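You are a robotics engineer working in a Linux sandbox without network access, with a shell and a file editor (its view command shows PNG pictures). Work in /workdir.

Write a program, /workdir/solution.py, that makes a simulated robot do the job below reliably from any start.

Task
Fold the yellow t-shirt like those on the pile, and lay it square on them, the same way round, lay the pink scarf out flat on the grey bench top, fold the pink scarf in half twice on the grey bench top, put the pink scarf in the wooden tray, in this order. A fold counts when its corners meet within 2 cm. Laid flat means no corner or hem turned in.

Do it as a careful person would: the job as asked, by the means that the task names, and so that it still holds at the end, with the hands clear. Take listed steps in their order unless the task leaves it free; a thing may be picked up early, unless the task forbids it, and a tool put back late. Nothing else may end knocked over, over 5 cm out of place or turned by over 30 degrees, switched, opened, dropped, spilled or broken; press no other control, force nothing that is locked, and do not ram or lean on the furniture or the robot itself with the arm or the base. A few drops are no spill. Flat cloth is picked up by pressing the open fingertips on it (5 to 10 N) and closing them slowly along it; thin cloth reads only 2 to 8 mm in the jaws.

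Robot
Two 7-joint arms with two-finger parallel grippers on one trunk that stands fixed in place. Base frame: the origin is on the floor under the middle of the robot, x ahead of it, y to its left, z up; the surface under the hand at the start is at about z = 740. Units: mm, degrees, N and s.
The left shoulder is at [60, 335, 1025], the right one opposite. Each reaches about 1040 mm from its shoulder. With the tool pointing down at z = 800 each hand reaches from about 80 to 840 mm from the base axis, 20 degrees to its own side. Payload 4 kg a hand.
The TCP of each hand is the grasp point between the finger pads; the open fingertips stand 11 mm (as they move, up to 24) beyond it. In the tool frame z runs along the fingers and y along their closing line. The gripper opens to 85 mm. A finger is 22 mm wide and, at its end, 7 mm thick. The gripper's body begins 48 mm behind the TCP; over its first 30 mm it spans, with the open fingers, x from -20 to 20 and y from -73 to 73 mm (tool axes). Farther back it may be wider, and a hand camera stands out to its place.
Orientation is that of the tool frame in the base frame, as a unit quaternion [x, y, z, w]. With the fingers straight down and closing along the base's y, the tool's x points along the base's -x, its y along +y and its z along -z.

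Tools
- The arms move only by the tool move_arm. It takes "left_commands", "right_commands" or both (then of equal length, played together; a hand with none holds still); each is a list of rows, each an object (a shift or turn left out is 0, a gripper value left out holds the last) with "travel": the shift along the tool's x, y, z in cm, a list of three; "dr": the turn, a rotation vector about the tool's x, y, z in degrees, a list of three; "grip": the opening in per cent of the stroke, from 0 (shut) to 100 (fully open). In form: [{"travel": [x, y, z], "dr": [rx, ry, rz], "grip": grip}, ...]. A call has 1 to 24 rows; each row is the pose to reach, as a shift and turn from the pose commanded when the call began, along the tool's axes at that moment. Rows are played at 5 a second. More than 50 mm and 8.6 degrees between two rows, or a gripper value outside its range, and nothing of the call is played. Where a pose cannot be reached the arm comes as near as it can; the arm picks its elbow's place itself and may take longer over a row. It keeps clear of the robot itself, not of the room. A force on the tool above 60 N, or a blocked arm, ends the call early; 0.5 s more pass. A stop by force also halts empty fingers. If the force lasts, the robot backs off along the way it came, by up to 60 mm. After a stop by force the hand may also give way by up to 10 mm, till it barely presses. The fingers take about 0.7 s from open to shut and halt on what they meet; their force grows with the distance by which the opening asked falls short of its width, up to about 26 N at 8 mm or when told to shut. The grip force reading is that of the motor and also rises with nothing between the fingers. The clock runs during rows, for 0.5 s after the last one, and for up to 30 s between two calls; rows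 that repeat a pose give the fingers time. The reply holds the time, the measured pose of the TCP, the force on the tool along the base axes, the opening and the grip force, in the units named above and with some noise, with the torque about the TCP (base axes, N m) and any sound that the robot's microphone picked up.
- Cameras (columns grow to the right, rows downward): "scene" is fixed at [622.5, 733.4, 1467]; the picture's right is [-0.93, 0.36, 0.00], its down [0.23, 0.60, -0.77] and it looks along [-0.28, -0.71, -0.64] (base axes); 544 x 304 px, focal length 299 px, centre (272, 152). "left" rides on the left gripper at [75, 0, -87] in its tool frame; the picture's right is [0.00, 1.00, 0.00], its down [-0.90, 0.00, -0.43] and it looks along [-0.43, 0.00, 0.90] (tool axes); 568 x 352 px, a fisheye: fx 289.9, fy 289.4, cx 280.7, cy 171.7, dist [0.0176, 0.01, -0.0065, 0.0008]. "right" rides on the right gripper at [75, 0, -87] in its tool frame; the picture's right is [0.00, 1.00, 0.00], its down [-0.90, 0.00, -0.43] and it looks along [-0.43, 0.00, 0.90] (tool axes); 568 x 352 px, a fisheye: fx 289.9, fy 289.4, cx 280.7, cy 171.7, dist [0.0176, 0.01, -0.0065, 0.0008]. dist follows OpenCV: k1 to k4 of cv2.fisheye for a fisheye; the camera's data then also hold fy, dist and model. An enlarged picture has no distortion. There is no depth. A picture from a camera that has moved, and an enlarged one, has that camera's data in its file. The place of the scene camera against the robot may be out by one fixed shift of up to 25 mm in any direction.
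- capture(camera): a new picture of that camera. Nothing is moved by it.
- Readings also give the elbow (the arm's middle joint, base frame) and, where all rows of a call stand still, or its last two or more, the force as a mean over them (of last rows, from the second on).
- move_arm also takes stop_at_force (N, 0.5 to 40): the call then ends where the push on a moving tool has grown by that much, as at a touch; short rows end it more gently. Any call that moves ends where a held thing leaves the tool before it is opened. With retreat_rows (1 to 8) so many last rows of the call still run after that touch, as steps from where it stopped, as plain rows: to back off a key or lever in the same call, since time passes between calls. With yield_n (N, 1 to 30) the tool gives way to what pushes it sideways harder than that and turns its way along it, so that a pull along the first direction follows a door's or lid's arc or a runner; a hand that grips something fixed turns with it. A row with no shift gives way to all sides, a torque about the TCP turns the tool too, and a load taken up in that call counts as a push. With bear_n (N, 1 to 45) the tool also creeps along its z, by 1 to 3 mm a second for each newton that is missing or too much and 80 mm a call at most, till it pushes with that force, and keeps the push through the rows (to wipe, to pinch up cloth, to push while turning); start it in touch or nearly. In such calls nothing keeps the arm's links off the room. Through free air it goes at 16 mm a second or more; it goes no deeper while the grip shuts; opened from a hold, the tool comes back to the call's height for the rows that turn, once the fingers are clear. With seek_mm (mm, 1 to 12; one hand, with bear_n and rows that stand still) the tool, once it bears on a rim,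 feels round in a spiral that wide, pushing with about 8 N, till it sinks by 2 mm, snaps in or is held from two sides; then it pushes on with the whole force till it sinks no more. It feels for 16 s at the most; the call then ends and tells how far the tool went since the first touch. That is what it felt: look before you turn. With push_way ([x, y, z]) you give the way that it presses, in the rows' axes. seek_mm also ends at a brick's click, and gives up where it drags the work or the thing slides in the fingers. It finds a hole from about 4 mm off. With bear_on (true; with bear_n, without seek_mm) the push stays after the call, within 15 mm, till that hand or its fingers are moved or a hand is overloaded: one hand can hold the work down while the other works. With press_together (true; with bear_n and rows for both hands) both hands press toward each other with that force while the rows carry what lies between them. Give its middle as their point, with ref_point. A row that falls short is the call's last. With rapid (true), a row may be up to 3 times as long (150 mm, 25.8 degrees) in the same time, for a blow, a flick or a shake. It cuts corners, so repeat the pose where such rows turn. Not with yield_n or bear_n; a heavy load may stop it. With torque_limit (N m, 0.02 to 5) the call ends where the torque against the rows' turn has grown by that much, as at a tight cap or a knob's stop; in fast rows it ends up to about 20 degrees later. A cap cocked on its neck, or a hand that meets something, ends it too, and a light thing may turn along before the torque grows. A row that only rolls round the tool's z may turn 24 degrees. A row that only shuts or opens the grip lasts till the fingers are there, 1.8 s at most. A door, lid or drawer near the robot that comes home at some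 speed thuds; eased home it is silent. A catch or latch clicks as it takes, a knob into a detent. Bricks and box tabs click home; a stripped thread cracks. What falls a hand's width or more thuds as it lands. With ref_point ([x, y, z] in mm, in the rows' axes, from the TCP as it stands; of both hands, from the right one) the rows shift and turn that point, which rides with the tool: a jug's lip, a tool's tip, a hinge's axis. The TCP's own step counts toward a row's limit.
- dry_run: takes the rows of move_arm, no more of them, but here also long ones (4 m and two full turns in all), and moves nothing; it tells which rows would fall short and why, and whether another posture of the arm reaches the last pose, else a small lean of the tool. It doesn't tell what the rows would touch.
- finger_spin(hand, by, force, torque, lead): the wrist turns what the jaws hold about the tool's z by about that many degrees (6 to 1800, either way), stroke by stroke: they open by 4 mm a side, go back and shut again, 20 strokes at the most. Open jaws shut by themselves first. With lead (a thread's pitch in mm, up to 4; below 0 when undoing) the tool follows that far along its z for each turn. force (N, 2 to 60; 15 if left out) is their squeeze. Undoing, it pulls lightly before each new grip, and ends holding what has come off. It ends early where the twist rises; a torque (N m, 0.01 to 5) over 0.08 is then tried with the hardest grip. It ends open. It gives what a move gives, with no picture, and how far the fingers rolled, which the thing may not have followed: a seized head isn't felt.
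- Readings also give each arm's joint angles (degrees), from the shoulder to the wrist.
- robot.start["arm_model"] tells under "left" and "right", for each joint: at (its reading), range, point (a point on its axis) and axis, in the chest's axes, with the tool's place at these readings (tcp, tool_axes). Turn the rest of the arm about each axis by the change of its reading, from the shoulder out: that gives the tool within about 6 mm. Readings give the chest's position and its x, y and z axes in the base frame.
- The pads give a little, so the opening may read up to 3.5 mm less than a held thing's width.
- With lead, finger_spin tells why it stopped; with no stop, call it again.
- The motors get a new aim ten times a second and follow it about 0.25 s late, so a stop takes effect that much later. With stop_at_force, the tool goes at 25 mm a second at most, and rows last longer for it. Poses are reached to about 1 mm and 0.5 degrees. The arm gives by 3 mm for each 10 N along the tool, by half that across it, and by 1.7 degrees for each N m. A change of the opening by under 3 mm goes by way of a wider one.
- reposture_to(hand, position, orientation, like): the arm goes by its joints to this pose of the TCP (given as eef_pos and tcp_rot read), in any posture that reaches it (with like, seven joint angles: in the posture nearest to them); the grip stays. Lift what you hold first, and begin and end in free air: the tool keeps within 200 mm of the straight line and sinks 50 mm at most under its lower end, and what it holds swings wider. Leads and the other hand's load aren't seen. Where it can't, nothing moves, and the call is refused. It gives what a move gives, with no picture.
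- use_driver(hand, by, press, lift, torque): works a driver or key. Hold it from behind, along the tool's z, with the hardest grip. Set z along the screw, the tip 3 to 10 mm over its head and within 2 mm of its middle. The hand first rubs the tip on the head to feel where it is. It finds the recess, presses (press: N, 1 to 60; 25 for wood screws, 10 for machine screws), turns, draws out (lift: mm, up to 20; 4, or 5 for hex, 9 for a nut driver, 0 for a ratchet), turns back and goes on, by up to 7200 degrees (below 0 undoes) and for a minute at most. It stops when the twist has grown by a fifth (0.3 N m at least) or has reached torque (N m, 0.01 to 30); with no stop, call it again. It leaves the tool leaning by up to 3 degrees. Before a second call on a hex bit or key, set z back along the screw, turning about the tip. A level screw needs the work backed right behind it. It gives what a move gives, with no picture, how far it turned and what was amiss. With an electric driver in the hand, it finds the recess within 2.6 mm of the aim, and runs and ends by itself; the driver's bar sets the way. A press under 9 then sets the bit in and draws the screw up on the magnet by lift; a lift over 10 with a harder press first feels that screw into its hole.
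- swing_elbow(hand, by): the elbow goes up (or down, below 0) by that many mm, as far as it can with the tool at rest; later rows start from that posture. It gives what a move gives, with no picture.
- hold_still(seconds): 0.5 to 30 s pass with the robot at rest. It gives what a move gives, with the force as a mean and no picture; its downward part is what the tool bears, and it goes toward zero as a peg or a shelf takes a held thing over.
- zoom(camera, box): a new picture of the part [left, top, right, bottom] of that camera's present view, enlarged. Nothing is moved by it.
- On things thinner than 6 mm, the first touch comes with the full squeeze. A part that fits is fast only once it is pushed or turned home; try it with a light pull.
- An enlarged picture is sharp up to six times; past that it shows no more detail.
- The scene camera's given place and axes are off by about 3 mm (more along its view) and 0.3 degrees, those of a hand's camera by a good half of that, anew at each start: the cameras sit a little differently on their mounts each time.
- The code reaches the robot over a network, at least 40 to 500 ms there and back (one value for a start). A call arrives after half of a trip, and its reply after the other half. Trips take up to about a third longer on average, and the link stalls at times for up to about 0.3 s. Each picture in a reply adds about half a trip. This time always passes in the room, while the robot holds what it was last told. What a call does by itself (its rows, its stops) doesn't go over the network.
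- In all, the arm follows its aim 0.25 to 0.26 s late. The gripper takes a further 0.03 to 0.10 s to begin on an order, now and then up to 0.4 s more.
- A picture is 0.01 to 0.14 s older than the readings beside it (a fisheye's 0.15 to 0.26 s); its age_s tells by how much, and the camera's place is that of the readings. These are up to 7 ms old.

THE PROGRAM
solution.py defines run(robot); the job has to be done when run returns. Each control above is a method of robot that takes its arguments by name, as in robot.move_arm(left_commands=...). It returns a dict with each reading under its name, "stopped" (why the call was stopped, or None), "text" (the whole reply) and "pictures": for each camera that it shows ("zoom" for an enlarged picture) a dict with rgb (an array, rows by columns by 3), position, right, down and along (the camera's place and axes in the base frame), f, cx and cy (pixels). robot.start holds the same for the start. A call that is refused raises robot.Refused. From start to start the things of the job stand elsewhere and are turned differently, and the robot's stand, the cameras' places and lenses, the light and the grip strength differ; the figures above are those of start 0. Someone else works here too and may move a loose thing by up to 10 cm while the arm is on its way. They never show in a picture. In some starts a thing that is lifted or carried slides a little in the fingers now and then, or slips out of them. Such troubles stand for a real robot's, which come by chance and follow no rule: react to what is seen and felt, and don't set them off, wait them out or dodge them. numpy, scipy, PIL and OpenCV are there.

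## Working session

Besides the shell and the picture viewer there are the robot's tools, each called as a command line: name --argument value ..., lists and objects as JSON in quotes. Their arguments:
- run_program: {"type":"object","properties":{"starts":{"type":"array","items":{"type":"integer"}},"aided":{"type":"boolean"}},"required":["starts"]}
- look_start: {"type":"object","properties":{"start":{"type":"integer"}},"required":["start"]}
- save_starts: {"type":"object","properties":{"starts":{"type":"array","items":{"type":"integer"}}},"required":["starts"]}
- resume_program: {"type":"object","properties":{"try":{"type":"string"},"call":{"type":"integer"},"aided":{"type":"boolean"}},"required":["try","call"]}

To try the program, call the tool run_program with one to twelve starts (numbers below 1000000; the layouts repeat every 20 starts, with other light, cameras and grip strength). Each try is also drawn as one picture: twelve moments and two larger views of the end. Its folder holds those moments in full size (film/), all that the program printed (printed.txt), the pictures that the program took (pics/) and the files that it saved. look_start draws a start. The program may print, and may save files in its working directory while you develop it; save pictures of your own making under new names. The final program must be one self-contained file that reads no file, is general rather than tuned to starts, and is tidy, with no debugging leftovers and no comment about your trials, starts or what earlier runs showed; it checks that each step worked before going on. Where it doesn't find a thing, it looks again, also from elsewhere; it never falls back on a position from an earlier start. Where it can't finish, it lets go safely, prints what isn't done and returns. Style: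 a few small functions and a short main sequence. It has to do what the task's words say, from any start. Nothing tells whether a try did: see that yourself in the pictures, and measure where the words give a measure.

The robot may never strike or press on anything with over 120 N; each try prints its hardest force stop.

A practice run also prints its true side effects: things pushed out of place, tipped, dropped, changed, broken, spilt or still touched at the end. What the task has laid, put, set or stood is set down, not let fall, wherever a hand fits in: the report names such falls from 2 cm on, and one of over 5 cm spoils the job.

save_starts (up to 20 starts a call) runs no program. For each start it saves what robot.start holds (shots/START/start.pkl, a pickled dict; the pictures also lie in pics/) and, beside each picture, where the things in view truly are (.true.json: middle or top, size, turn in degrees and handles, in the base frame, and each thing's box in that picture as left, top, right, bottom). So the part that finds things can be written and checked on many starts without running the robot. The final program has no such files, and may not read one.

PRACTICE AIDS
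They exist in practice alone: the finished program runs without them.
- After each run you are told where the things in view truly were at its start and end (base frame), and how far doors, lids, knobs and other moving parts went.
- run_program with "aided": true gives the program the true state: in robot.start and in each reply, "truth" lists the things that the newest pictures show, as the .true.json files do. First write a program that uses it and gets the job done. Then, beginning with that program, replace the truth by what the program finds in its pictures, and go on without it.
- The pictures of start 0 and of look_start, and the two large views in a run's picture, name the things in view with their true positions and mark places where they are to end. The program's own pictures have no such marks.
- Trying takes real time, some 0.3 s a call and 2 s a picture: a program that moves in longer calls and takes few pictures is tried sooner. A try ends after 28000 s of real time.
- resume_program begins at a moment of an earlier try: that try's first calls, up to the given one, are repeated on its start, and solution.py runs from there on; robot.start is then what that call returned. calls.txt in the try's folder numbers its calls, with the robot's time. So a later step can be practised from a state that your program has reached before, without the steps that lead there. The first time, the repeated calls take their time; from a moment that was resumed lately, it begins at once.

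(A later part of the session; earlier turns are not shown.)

```bash
cd /workdir && cat b.sh && cat src/m.py src/v.py
```

```text
#!/bin/bash
cd /workdir; cat src/m.py src/v.py src/dev.py src/h.py "${@/#/src/}" > solution.py; python3 -c "import ast;ast.parse(open('solution.py').read())"
import itertools
from collections import namedtuple

import cv2
import numpy as np
from scipy.ndimage import maximum_filter1d
from scipy.spatial import cKDTree
from scipy.spatial.transform import Rotation as Rot

HANDS = ("left", "right")
SIDE = {"left": 1, "right": -1}
SHOULDER = {"left": np.array([60.0, 335.0, 1025.0]), "right": np.array([60.0, -335.0, 1025.0])}
UPPER_ARM, FOREARM, HAND, FINGERTIP = 421.0, 314.0, 334.0, 24.0
BENCH = 740.0
DOWN = Rot.from_quat([1, 0, 0, 0])
norm = np.linalg.norm


# ---------------------------------------------------------------- geometry

def vec(*parts):
    return np.hstack(parts).astype(float)


def unit(v):
    return np.asarray(v, float) / (norm(v) + 1e-9)


def left_of(v):
    return vec(-v[1], v[0])


def bearing(v):
    return np.degrees(np.arctan2(v[1], v[0]))


def heading(degrees):
    return vec(np.cos(np.radians(degrees)), np.sin(np.radians(degrees)))


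def wrap(angle, period=360):
    return (angle + period / 2) % period - period / 2


# ---------------------------------------------------------------- moving

def attitude(pose):
    """A pose is x, y, z of the shut fingertips, yaw, the fingers' lean toward x and y, and the opening."""
    return Rot.from_rotvec([pose[5], -pose[4], 0], degrees=True) * Rot.from_euler("z", pose[3], degrees=True) * DOWN


def tcp(pose):
    return pose[:3] - attitude(pose).apply([0, 0, FINGERTIP])


def lowest_at(pose, z):
    """The pose, raised or lowered so that the lowest corner of the fingers is at height z."""
    wide, short = pose[6] / 2 + 7, 13 * (max(pose[6] - 14, 0) / 71) ** 2.15
    corners = attitude(pose).apply([[x, y, -short] for x in (-11, 11) for y in (-wide, wide)])
    return vec(pose[:2], z - corners[:, 2].min(), pose[3:])


def within_reach(hand, pose):
    """The pose, with the fingers leaning as far as the arm needs to get there."""
    pose = pose.copy()
    out = unit((pose[:3] - SHOULDER[hand])[:2])
    for _ in range(85):
        along = attitude(pose).apply([0, 0, 1])
        wrist = pose[:3] - HAND * along - SHOULDER[hand]
        d = norm(wrist)
        if d < 262:
            pose[4:6] -= out
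            continue
        if d < UPPER_ARM + FOREARM - 18:
            slope = np.arcsin(wrist[2] / d) - np.arccos(np.clip((d * d + FOREARM**2 - UPPER_ARM**2) / (2 * d * FOREARM), -1, 1))
            if along @ vec(np.cos(slope) * unit(wrist[:2]), np.sin(slope)) > np.cos(np.radians(108)):
                break
        pose[4:6] += out
    return pose


class Arms:
    """Moves the hands through poses given in the base frame."""

    def __init__(self, robot):
        self.robot, self.last = robot, dict(robot.start)
        self.pose = {h: self.measured(h, -100 * SIDE[h] * np.sign(self.last[h + "_joint angles"][6])) for h in HANDS}

    def measured(self, hand, yaw_near):
        turn = Rot.from_quat(self.last[hand + "_tcp_rot"])
        along = turn.apply([0, 0, 1])
        lean = unit(along[:2]) * np.degrees(np.arccos(np.clip(-along[2], -1, 1)))
        yaw = bearing((Rot.from_rotvec([-lean[1], lean[0], 0], degrees=True) * turn).apply([1, 0, 0]))
        return vec(self.last[hand + "_eef_pos"] + FINGERTIP * along, yaw_near + wrap(yaw - yaw_near), lean, self.last[hand + "_width"])

    def at(self, hand, xy=None, z=None, yaw=None, lean=None, gap=None):
        pose = self.pose[hand].copy()
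        for part, value in ((slice(0, 2), xy), (2, z), (3, yaw), (slice(4, 6), lean), (6, gap)):
            if value is not None:
                pose[part] = value
        return pose

    def rows(self, hand, poses):
        start, back = tcp(self.pose[hand]), attitude(self.pose[hand]).inv()
        return [{"travel": (back.apply(tcp(p) - start) / 10).tolist(), "dr": (back * attitude(p)).as_rotvec(degrees=True).tolist(),
                 "grip": float(np.clip(p[6] / 0.85, 0, 100))} for p in poses]

    def plan(self, goals, step, turn):
        path = {h: [self.pose[h]] for goal in goals for h in goal}
        for goal in goals:
            ends = {h: within_reach(h, goal[h]) if h in goal else path[h][-1] for h in path}
            fewest = max(int(max(norm((ends[h] - path[h][-1])[:3]) / step, norm((ends[h] - path[h][-1])[3:6]) / turn)) for h in path) + 1
            for n in range(fewest, fewest + 40):
                legs = {h: [within_reach(h, vec(p[:6], ends[h][6])) for p in np.linspace(path[h][-1], ends[h], n + 1)[1:]] for h in path}
                if all(np.degrees((attitude(a).inv() * attitude(b)).magnitude()) <= turn for h in path for a, b in zip(path[h][-1:] + legs[h], legs[h])):
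                    break
            else:
                legs = {h: list(np.linspace(path[h][-1], ends[h], 2 * fewest + 1)[1:]) for h in path}
            for h in path:
                path[h] += legs[h]
        return path

    def move(self, *goals, step=45.0, **options):
        """Goes through the goals, each a pose by hand. Tells whether it got to the end."""
        rapid = step > 46
        path = self.plan(goals, step, 25 if rapid else 8.4)
        for first in range(1, max(map(len, path.values())), 24):
            part = {h: poses[first:first + 24] for h, poses in path.items()}
            commands = {h + "_commands": self.rows(h, poses) for h, poses in part.items()}
            self.last.update(self.robot.move_arm(**commands, **options, **({"rapid": True} if rapid else {})))
            now = {h: self.measured(h, poses[len(poses) // 2][3]) for h, poses in part.items()}
            short = self.last["stopped"] or any(norm((now[h] - part[h][-1])[:3]) > 25 for h in part)
            for h, poses in part.items():
                self.pose[h] = vec(now[h][:6], poses[-1][6]) if short else poses[-1]
            if short:
                return False
        return True


# ---------------------------------------------------------------- seeing

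HUES = {"yellow": (41, 10, 0.53), "pink": (335, 22, 0.22), "teal": (183, 22, 0.4), "brown": (16, 14, 0.25)}
BENCH_X = (195, 985)
Corner = namedtuple("Corner", "xy out bend")


def project(camera, points):
    d = np.asarray(points, float) - camera["position"]
    x, y, z = d @ camera["right"], d @ camera["down"], d @ camera["along"]
    if camera.get("model") == "fisheye":
        r = np.hypot(x, y) + 1e-9
        angle = np.arctan2(r, z)
        scale = angle * np.polyval([*camera["dist"][::-1], 1], angle**2) / r
    else:
        scale = 1 / np.maximum(z, 1e-3)
    return np.stack([camera["cx"] + camera["f"] * x * scale, camera["cy"] + camera.get("fy", camera["f"]) * y * scale], -1)


def disc(radius):
    return cv2.getStructuringElement(cv2.MORPH_ELLIPSE, (2 * radius + 1,) * 2)


class TopView:
    """A picture redrawn from above on a level plane, 1 mm to the pixel; columns run along x and rows along y."""

    def __init__(self, camera, y, z=BENCH + 3, span=420):
        self.origin = vec(BENCH_X[0], round(y) - span)
        ys, xs = np.mgrid[:2 * span, :BENCH_X[1] - BENCH_X[0]]
        where = project(camera, np.dstack([xs + self.origin[0], ys + self.origin[1], np.full(xs.shape, z)])).astype(np.float32)
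        rgb = cv2.remap(np.asarray(camera["rgb"], np.float32), where, None, cv2.INTER_LINEAR)
        self.seen = rgb.max(2) > 0
        pale = rgb[(rgb.min(2) > 0.62 * rgb.max(2)) & (rgb.min(2) > 55)]
        self.rgb = rgb / (np.median(pale, 0) if len(pale) else np.float32(128))
        self.hue, self.saturation, self.value = cv2.split(cv2.cvtColor(cv2.GaussianBlur(self.rgb, (0, 0), 1), cv2.COLOR_RGB2HSV))

    def coloured(self, colour):
        hue, spread, saturation = HUES[colour]
        return ((abs(wrap(self.hue - hue)) < spread) & (self.saturation > saturation) & (self.value > 0.2)).astype(np.uint8)

    def outline(self, colour):
        """The outline of the largest patch of that colour, in the base frame; None if there is none."""
        mask = cv2.morphologyEx(cv2.morphologyEx(self.coloured(colour), cv2.MORPH_CLOSE, disc(3)), cv2.MORPH_OPEN, disc(2))
        patch = max(cv2.findContours(mask, cv2.RETR_EXTERNAL, cv2.CHAIN_APPROX_NONE)[0], key=cv2.contourArea, default=None)
        return None if patch is None or cv2.contourArea(patch) < 5000 else evenly(cv2.approxPolyDP(patch, 1, True)[:, 0] + self.origin)


def rectangle(outline, near=0.0):
    """Middle, bearing (the side nearest to the given one) and size of the tightest rectangle round an outline."""
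    middle, _, angle = cv2.minAreaRect(np.float32(outline))
    angle = near + wrap(angle - near, 90)
    return vec(middle), angle, vec(np.ptp(outline @ heading(angle)), np.ptp(outline @ heading(angle + 90)))


def evenly(polygon):
    """Points every 3 mm along a polygon, anticlockwise."""
    ring = np.vstack([polygon, polygon[:1]])[::1 if cv2.contourArea(np.float32(polygon), True) > 0 else -1]
    run = vec(0, np.cumsum(norm(np.diff(ring, axis=0), axis=1)))
    return np.stack([np.interp(np.arange(0, run[-1], 3), run, axis) for axis in ring.T], 1)


def chords(outline, back, ahead):
    d = np.roll(outline, -ahead, 0) - np.roll(outline, back, 0)
    return d / (norm(d, axis=1, keepdims=True) + 1e-9)


def corners(outline, least=40, legs=10):
    """Place, outward bearing and bend of each outer corner of an outline, the sharpest first."""
    before, after = bearing(chords(outline, legs, 0).T), bearing(chords(outline, 0, legs).T)
    bend = wrap(after - before)
    peaks = np.flatnonzero((bend == maximum_filter1d(bend, 2 * legs + 1, mode="wrap")) & (bend > least))
    found = []
    for i in peaks[np.argsort(-bend[peaks])]:
        out, near = before[i] + bend[i] / 2 - 90, np.roll(outline, legs // 2 - i, 0)[:legs + 1]
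        found.append(Corner(near[np.argmax(near @ heading(out))], wrap(out), bend[i]))
    return found


def placed(points, origin, angle):
    return np.asarray(points, float) @ np.array([heading(angle), heading(angle + 90)]) + origin


def fit(polygon, outline):
    """Lays a polygon along as much of an outline as it can: the share of it that matches, its origin and its bearing."""
    shape, tangents = evenly(polygon), chords(outline, 2, 2)
    tree = cKDTree(np.hstack([outline, 14 * tangents]))
    best = (0, outline.mean(0), 0)
    for seen, own in itertools.product(corners(outline)[:9], corners(shape, 70)):
        angle = seen.out - own.out
        origin = seen.xy - placed(own.xy, 0, angle)
        for slack in (45, 35, 25, 18, 14, 12, 12):
            points = placed(shape[::3], origin, angle)
            distance, i = tree.query(np.hstack([points, 14 * chords(points, 1, 1)]))
            weight, (tx, ty) = np.exp(-(distance / slack) ** 2), tangents[i].T
            rows = np.stack([-ty, tx, ((points - origin) * tangents[i]).sum(1) / 200], 1)
            misses = ((outline[i] - points) * rows[:, :2]).sum(1)
            change = np.linalg.solve(rows.T * weight @ rows + 0.3 * np.eye(3), rows.T * weight @ misses)
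            origin, angle = origin + change[:2], angle + np.degrees(change[2] / 200)
        best = max(best, (weight.mean(), origin, wrap(angle)), key=lambda found: found[0])
    return best


HALF_SHIRT = np.array([[0, 158], [255, 158], [252, 197], [328, 245], [396, 135], [438, 52], [420, 20]], float)
SHIRT = np.vstack([HALF_SHIRT, HALF_SHIRT[::-1] * [1, -1]])
SCARF = 162.5 * np.array([[-1, 1], [-1, -1], [1, -1], [1, 1]])
```

```bash
cd /workdir && cat src/h.py src/dev.py src/e12.py
```

```text
# ---------------------------------------------------------------- handling cloth

FAST = 110.0
BITE = 45.0


def other(hand):
    return HANDS[hand == "left"]


def look(arms, xy, height=540, hand=None, z=BENCH + 3, alone=False):
    """Looks down on a place with one hand's camera; the other hand moves out of the picture."""
    hand = hand or HANDS[int(xy[1] < 0)]
    goal = {hand: arms.at(hand, (max(xy[0] - 60, 400), xy[1]), BENCH + height, 0, (15, 0), 85)}
    if not alone:
        idle = other(hand)
        goal[idle] = arms.at(idle, (450, SIDE[idle] * np.clip(SIDE[idle] * xy[1] + 420, 120, 480)), 1040, 0, 0, 85)
    arms.move({h: arms.at(h, z=max(arms.pose[h][2], BENCH + 130)) for h in goal}, goal, goal, step=FAST)
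    return TopView(arms.robot.zoom(camera=hand, box=[130, 0, 430, 260])["pictures"]["zoom"], xy[1], z)


def jaws(arms, hand, xy, closing, yaw_near=None, lean=0, gap=BITE):
    """The pose with the open fingers over a place, closing along the given bearing."""
    yaw_near = SIDE[hand] * 15 if yaw_near is None else yaw_near
    return within_reach(hand, arms.at(hand, xy, BENCH, yaw_near + wrap(closing - 90 - yaw_near, 180), lean, gap))


def jaws_at_corner(arms, hand, corner, depth=20):
    return jaws(arms, hand, corner.xy - depth * heading(corner.out), corner.out)


def press(arms, poses, floor, force):
    """Lowers the fingertips till they bear on what lies there with about that force."""
    arms.move(*({h: lowest_at(p, floor + z) for h, p in poses.items()} for z in (20, 10, 5, 2, 2 - force / 2)))
    for _ in range(4):
        lacking = {h: force - arms.last[h + "_force"][2] for h in poses}
        if max(map(abs, lacking.values())) < 3:
            break
        arms.move({h: arms.at(h, z=arms.pose[h][2] - lacking[h] / 2.2) for h in poses})
    log(arms, 'press', poses)


def holds(arms, hand):
    return arms.pose[hand][6] == 0 and arms.last[hand + "_width"] > 0.8


def pinch(arms, poses, inside, floor=BENCH, above=110):
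    """Pinches the cloth up; a hand that comes up empty tries again nearer to a point inside. Tells whether all hold."""
    empty = dict(poses)
    arms.move({h: lowest_at(p, floor + above) for h, p in poses.items()}, step=FAST)
    for _ in range(3):
        arms.move({h: lowest_at(empty[h], floor + 45) if h in empty else arms.at(h, z=floor + 12) for h in poses})
        press(arms, empty, floor, 7)
        shut = {h: arms.at(h, gap=0) for h in empty}
        if len(empty) == 2:
            between = vec(heading(facing(arms) + 90), 0)
            for h, p in shut.items():
                p[:3] -= SIDE[h] * between * abs(attitude(p).apply([0, 0.4 * BITE, 0]) @ between)
            arms.move(*({h: arms.pose[h] + part * (shut[h] - arms.pose[h]) + vec(0, 0, part, 0, 0, 0, 0) for h in empty} for part in (0.25, 0.5, 0.75, 1)), shut)
        else:
            arms.move(shut)
        log(arms, 'shut', empty)
        up = {h: arms.at(h, z=floor + 60) for h in poses}
        arms.move(up, step=25) or arms.move(up, step=25)
        log(arms, 'lift', poses)
        empty = {h: vec(p[:2] + 7 * unit(inside - p[:2]), p[2:]) for h, p in {**poses, **empty}.items() if not holds(arms, h)}
        if not empty:
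            return True
        print('RETRY', list(empty))
    return False


def release(arms, hands=HANDS, gap=55):
    arms.move({h: arms.at(h, gap=gap) for h in hands}, {h: arms.at(h, z=arms.pose[h][2] + 60, gap=gap) for h in hands})
    log(arms, 'released', hands)


def unpinch(arms, inside):
    """Lets go by spreading the fingertips on the cloth, which draws the pinched ridges flat."""
    press(arms, dict(arms.pose), BENCH, 4)
    closing = {h: heading(arms.pose[h][3] + 90) for h in HANDS}
    out = {h: closing[h] * np.sign(closing[h] @ (arms.pose[h][:2] - inside)) for h in HANDS}
    arms.move(*({h: arms.at(h, arms.pose[h][:2] + out[h] * gap / 2, arms.pose[h][2] - 2.5 * (gap / 48) ** 3, gap=gap) for h in HANDS} for gap in (8, 16, 24, 32, 40, 48)))
    log(arms, 'spread')
    release(arms, gap=48)


def natural(xy):
    """The bearing that two hands side by side face most easily at a place."""
    return np.mean([bearing(xy - SHOULDER[h][:2]) for h in HANDS])


def span(arms):
    return norm((arms.pose["left"] - arms.pose["right"])[:2])


def facing(arms):
    return wrap(bearing(arms.pose["left"] - arms.pose["right"]) - 90)


def middle(arms):
    return (arms.pose["left"] + arms.pose["right"])[:2] / 2


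def abreast(arms, origin, face, ahead, height, width=None, lean=0, gap=None):
    """Both hands side by side, facing along a bearing, so far ahead of a point and so high above the bench."""
    half, turn = (width or span(arms)) / 2 * heading(face + 90), wrap(face - facing(arms))
    return {h: arms.at(h, origin + ahead * heading(face) + SIDE[h] * half, BENCH + height, arms.pose[h][3] + turn, lean, gap) for h in HANDS}


def stretch(arms, most):
    """Draws the hands apart till the cloth between them is taut, and gives a width that is just short of that."""
    arms.move(abreast(arms, middle(arms), facing(arms), 0, arms.pose["left"][2] - BENCH, most), step=8, stop_at_force=1.5)
    log(arms, 'taut %d' % span(arms))
    return span(arms) - 6


def survey(robot, colour):
    seen = [o for c in ('left','right') if (o := TopView(robot.start['pictures'][c], 0, 765, 900).outline(colour)) is not None]
    return max(seen, key=lambda o: cv2.contourArea(np.float32(o)))


import pickle, os, json, glob, builtins, time
T0 = time.time()
START = int(os.getcwd().split('start')[1].split('_')[0]) if 'start' in os.getcwd() else 0
def print(*a, **k):
    with open('log.txt','a') as f: builtins.print(*a, file=f)
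def log(A, n, hands=HANDS, joints=False):
    L = A.last
    M = {h: A.measured(h, A.pose[h][3]) for h in hands}
    print('%-9s %.0f/%.1f'%(n, time.time()-T0, L['clock']), *[f"| {h[0]} {np.round(M[h][:6]).astype(int).tolist()} e{norm((M[h]-A.pose[h])[:3]):.0f} " + (f"q{np.round(L[h+'_joint angles']).astype(int).tolist()} ez{L[h+'_elbow'][2]:.0f}" if joints else f"F{np.round(L[h+'_force']).astype(int).tolist()} w{L[h+'_width']}") for h in hands])
TRUTH = {}
class Spy:
    def __init__(s, r): s.r = r; s.start = r.start; s.Refused = r.Refused; s.n = 0
    def __getattr__(s, name):
        def call(**k):
            r = getattr(s.r, name)(**k); s.n += 1
            if name == 'move_arm':
                extra=[l[:170] for l in r['text'].split('\n') if not l.startswith(('left_','right_','clock','chest','stops so')) and 'joints allow' not in l and 'as much as was asked' not in l and l.strip()]
                if extra: print('   !', s.n, *extra)
            elif name in ('zoom','capture'):
                print('   pic', s.n, name, k.get('camera'))
                for t in r.get('truth',[]):
                    d = {k: t.get(k) for k in ('own_corners','neck','lies_open','top_z') if k in t}
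                    if d and TRUTH.get(t['name']) != d: print('   truth', t['name'][:4], str(d).replace('.0,',',').replace('.0]',']').replace("'",''))
                    TRUTH[t['name']] = d
            return r
        return call


def own(): return np.array(TRUTH['pink scarf']['own_corners'], float)
def run(robot):
    robot = Spy(robot); A = Arms(robot); k = START % 12; print(time.ctime())
    var, deep = k%4, [20,42,42][k//4]; print('variant', var, deep)
    pile, scarf = (survey(robot, c) for c in ('teal','pink'))
    y0 = float(np.clip(0, pile[:,1].max()+230, scarf[:,1].min()-300)); O = vec(0,y0)
    V = look(A, (500,scarf.mean(0)[1]), 480, z=768); tray = rectangle(V.outline('brown')); print('tray', tray)
    o = look(A, scarf.mean(0), 400).outline('pink'); C = corners(o)
    J = {h: jaws_at_corner(A, h, max(C, key=lambda c: SIDE[h]*c.xy[1]), deep if h=='right' else 20) for h in HANDS}
    if norm(J['right'][4:6]) > 12: J['right'] = jaws(A,'right',J['right'][:2],bearing(J['right'][4:6])+90, 45)
    away, w = False, None
    for it in range(5):
        if not pinch(A, J, o.mean(0)): return
        w = span(A) if w else None
        A.move(abreast(A, O, 0, 560, 350, span(A)-10)); log(A,'up')
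        w = w-3 if w else stretch(A, 340)
        path = [(360,340),(380,290),(580,100),(700,45),(730,30),(720,20)] if away else [(770,340),(750,290),(550,100),(420,45),(390,30),(400,20)]
        A.move(*(abreast(A, O, 0, x, z, w) for x,z in path)); log(A,'laid')
        if var and it: unpinch(A, vec(560,y0))
        else: A.move(abreast(A, O, 0, path[-1][0]+(-10 if away else 10), 3, w), step=10); release(A, gap=70)
        o = look(A, (540,y0), 420).outline('pink'); sc, org, ang = fit(SCARF, o); ang = wrap(ang, 90)
        K = placed(SCARF, org, ang); C = [min(corners(o), key=lambda c: norm(c.xy-p)) for p in K]; seen = [round(norm(o-p,axis=1).min()) for p in K]
        print('fit', it, round(sc,2), 'seen', seen, 'true', [round(norm(own()[:,:2]-p,axis=1).min()) for p in K], TRUTH['pink scarf']['top_z'], TRUTH['pink scarf']['lies_open'])
        if sc < .5: return
        if sc > .85 and max(seen) <= 11: break
        away = max(seen[2:]) < max(seen[:2]); d = 1 if away else -1; w = True
        a_in, c_in, cl = [(14,14,45),(32,32,45),(48,18,0),(18,48,90)][var]
        J = {h: jaws(A, h, placed([-d*a_in,-SIDE[h]*c_in], c.xy, ang), ang+d*SIDE[h]*cl, ang+SIDE[h]*20) for h,c in zip(HANDS, [C[3],C[2]] if away else C[:2])}
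    order = [np.argmin(norm(own()[:,:2]-p,axis=1)) for p in K]
    s = 1 if y0 < 0 else -1; P = vec(520,y0)
    def report(n, o, f):
        q = own()[order,:2]; q = placed(q-q[0], 0, -f)
        print(n, np.round(rectangle(o,f)[2]), 'NR,FR,FL', np.round(q[1:]).astype(int).tolist(), TRUTH['pink scarf']['top_z'])
    def fold(o, near, f, yaws, h):
        m, a, size = rectangle(o, near); along, across = (o-m) @ heading(a), (o-m) @ heading(a+90); band = across[abs(along) < 20]; J = {}
        for hand, c, yaw in zip(HANDS, (band.max()-18, band.min()+18), yaws):
            lane = along[abs(across - c + SIDE[hand]*15) < 15]; mid = (np.median(lane[lane>0]) + np.median(lane[lane<0]))/2
            J[hand] = jaws(A, hand, placed([mid,c],m,a), a, a+yaw)
        if not pinch(A, J, m): return
        w = span(A)-2
        A.move(abreast(A, middle(A), facing(A), 0, 185, w), *(abreast(A, P, f, x, z, w) for x,z in ((150,175),(135,135),(30,50),(-40,20),(-60,5))), step=35); log(A,'laid')
        release(A, gap=60)
        o = look(A, P, h).outline('pink'); report('fold', o, f)
        return o
    f = natural(P)+70*s
    o = fold(o, 0, f, (-90*s,-90*s), 400)
    if o is None: return
    o = fold(o, f-90*s, 0, (90,-90), 300)
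    if o is None: return
    m, a, size = rectangle(o)
    if size.max() > 200: return
    if not pinch(A, {'left': jaws(A, 'left', placed([-size[0]/2+16, size[1]/2-18],m,a), a, a+90), 'right': jaws(A, 'right', placed([-size[0]/2+16, 28-size[1]/2],m,a), a, a+90, 25*heading(a+90))}, m): return
    def both(*a, **kw):
        g = abreast(A, *a, **kw); g['right'][4:6] = 25*heading(a[1]+90); return g
    P, f, _ = tray
    A.move(both(middle(A), facing(A), 60, 210), both(P, f, 95, 200)); log(A,'up')
    A.move(*(both(P, f, x, z) for x,z in ((95,160),(75,135),(-20,55))), {h: lowest_at(within_reach(h,p),752) for h,p in both(P,f,-62,15).items()}, step=30); log(A,'laid')
    release(A, gap=35)
    report('intray', look(A, P, 300, z=750).outline('pink'), f); print(time.ctime())
```

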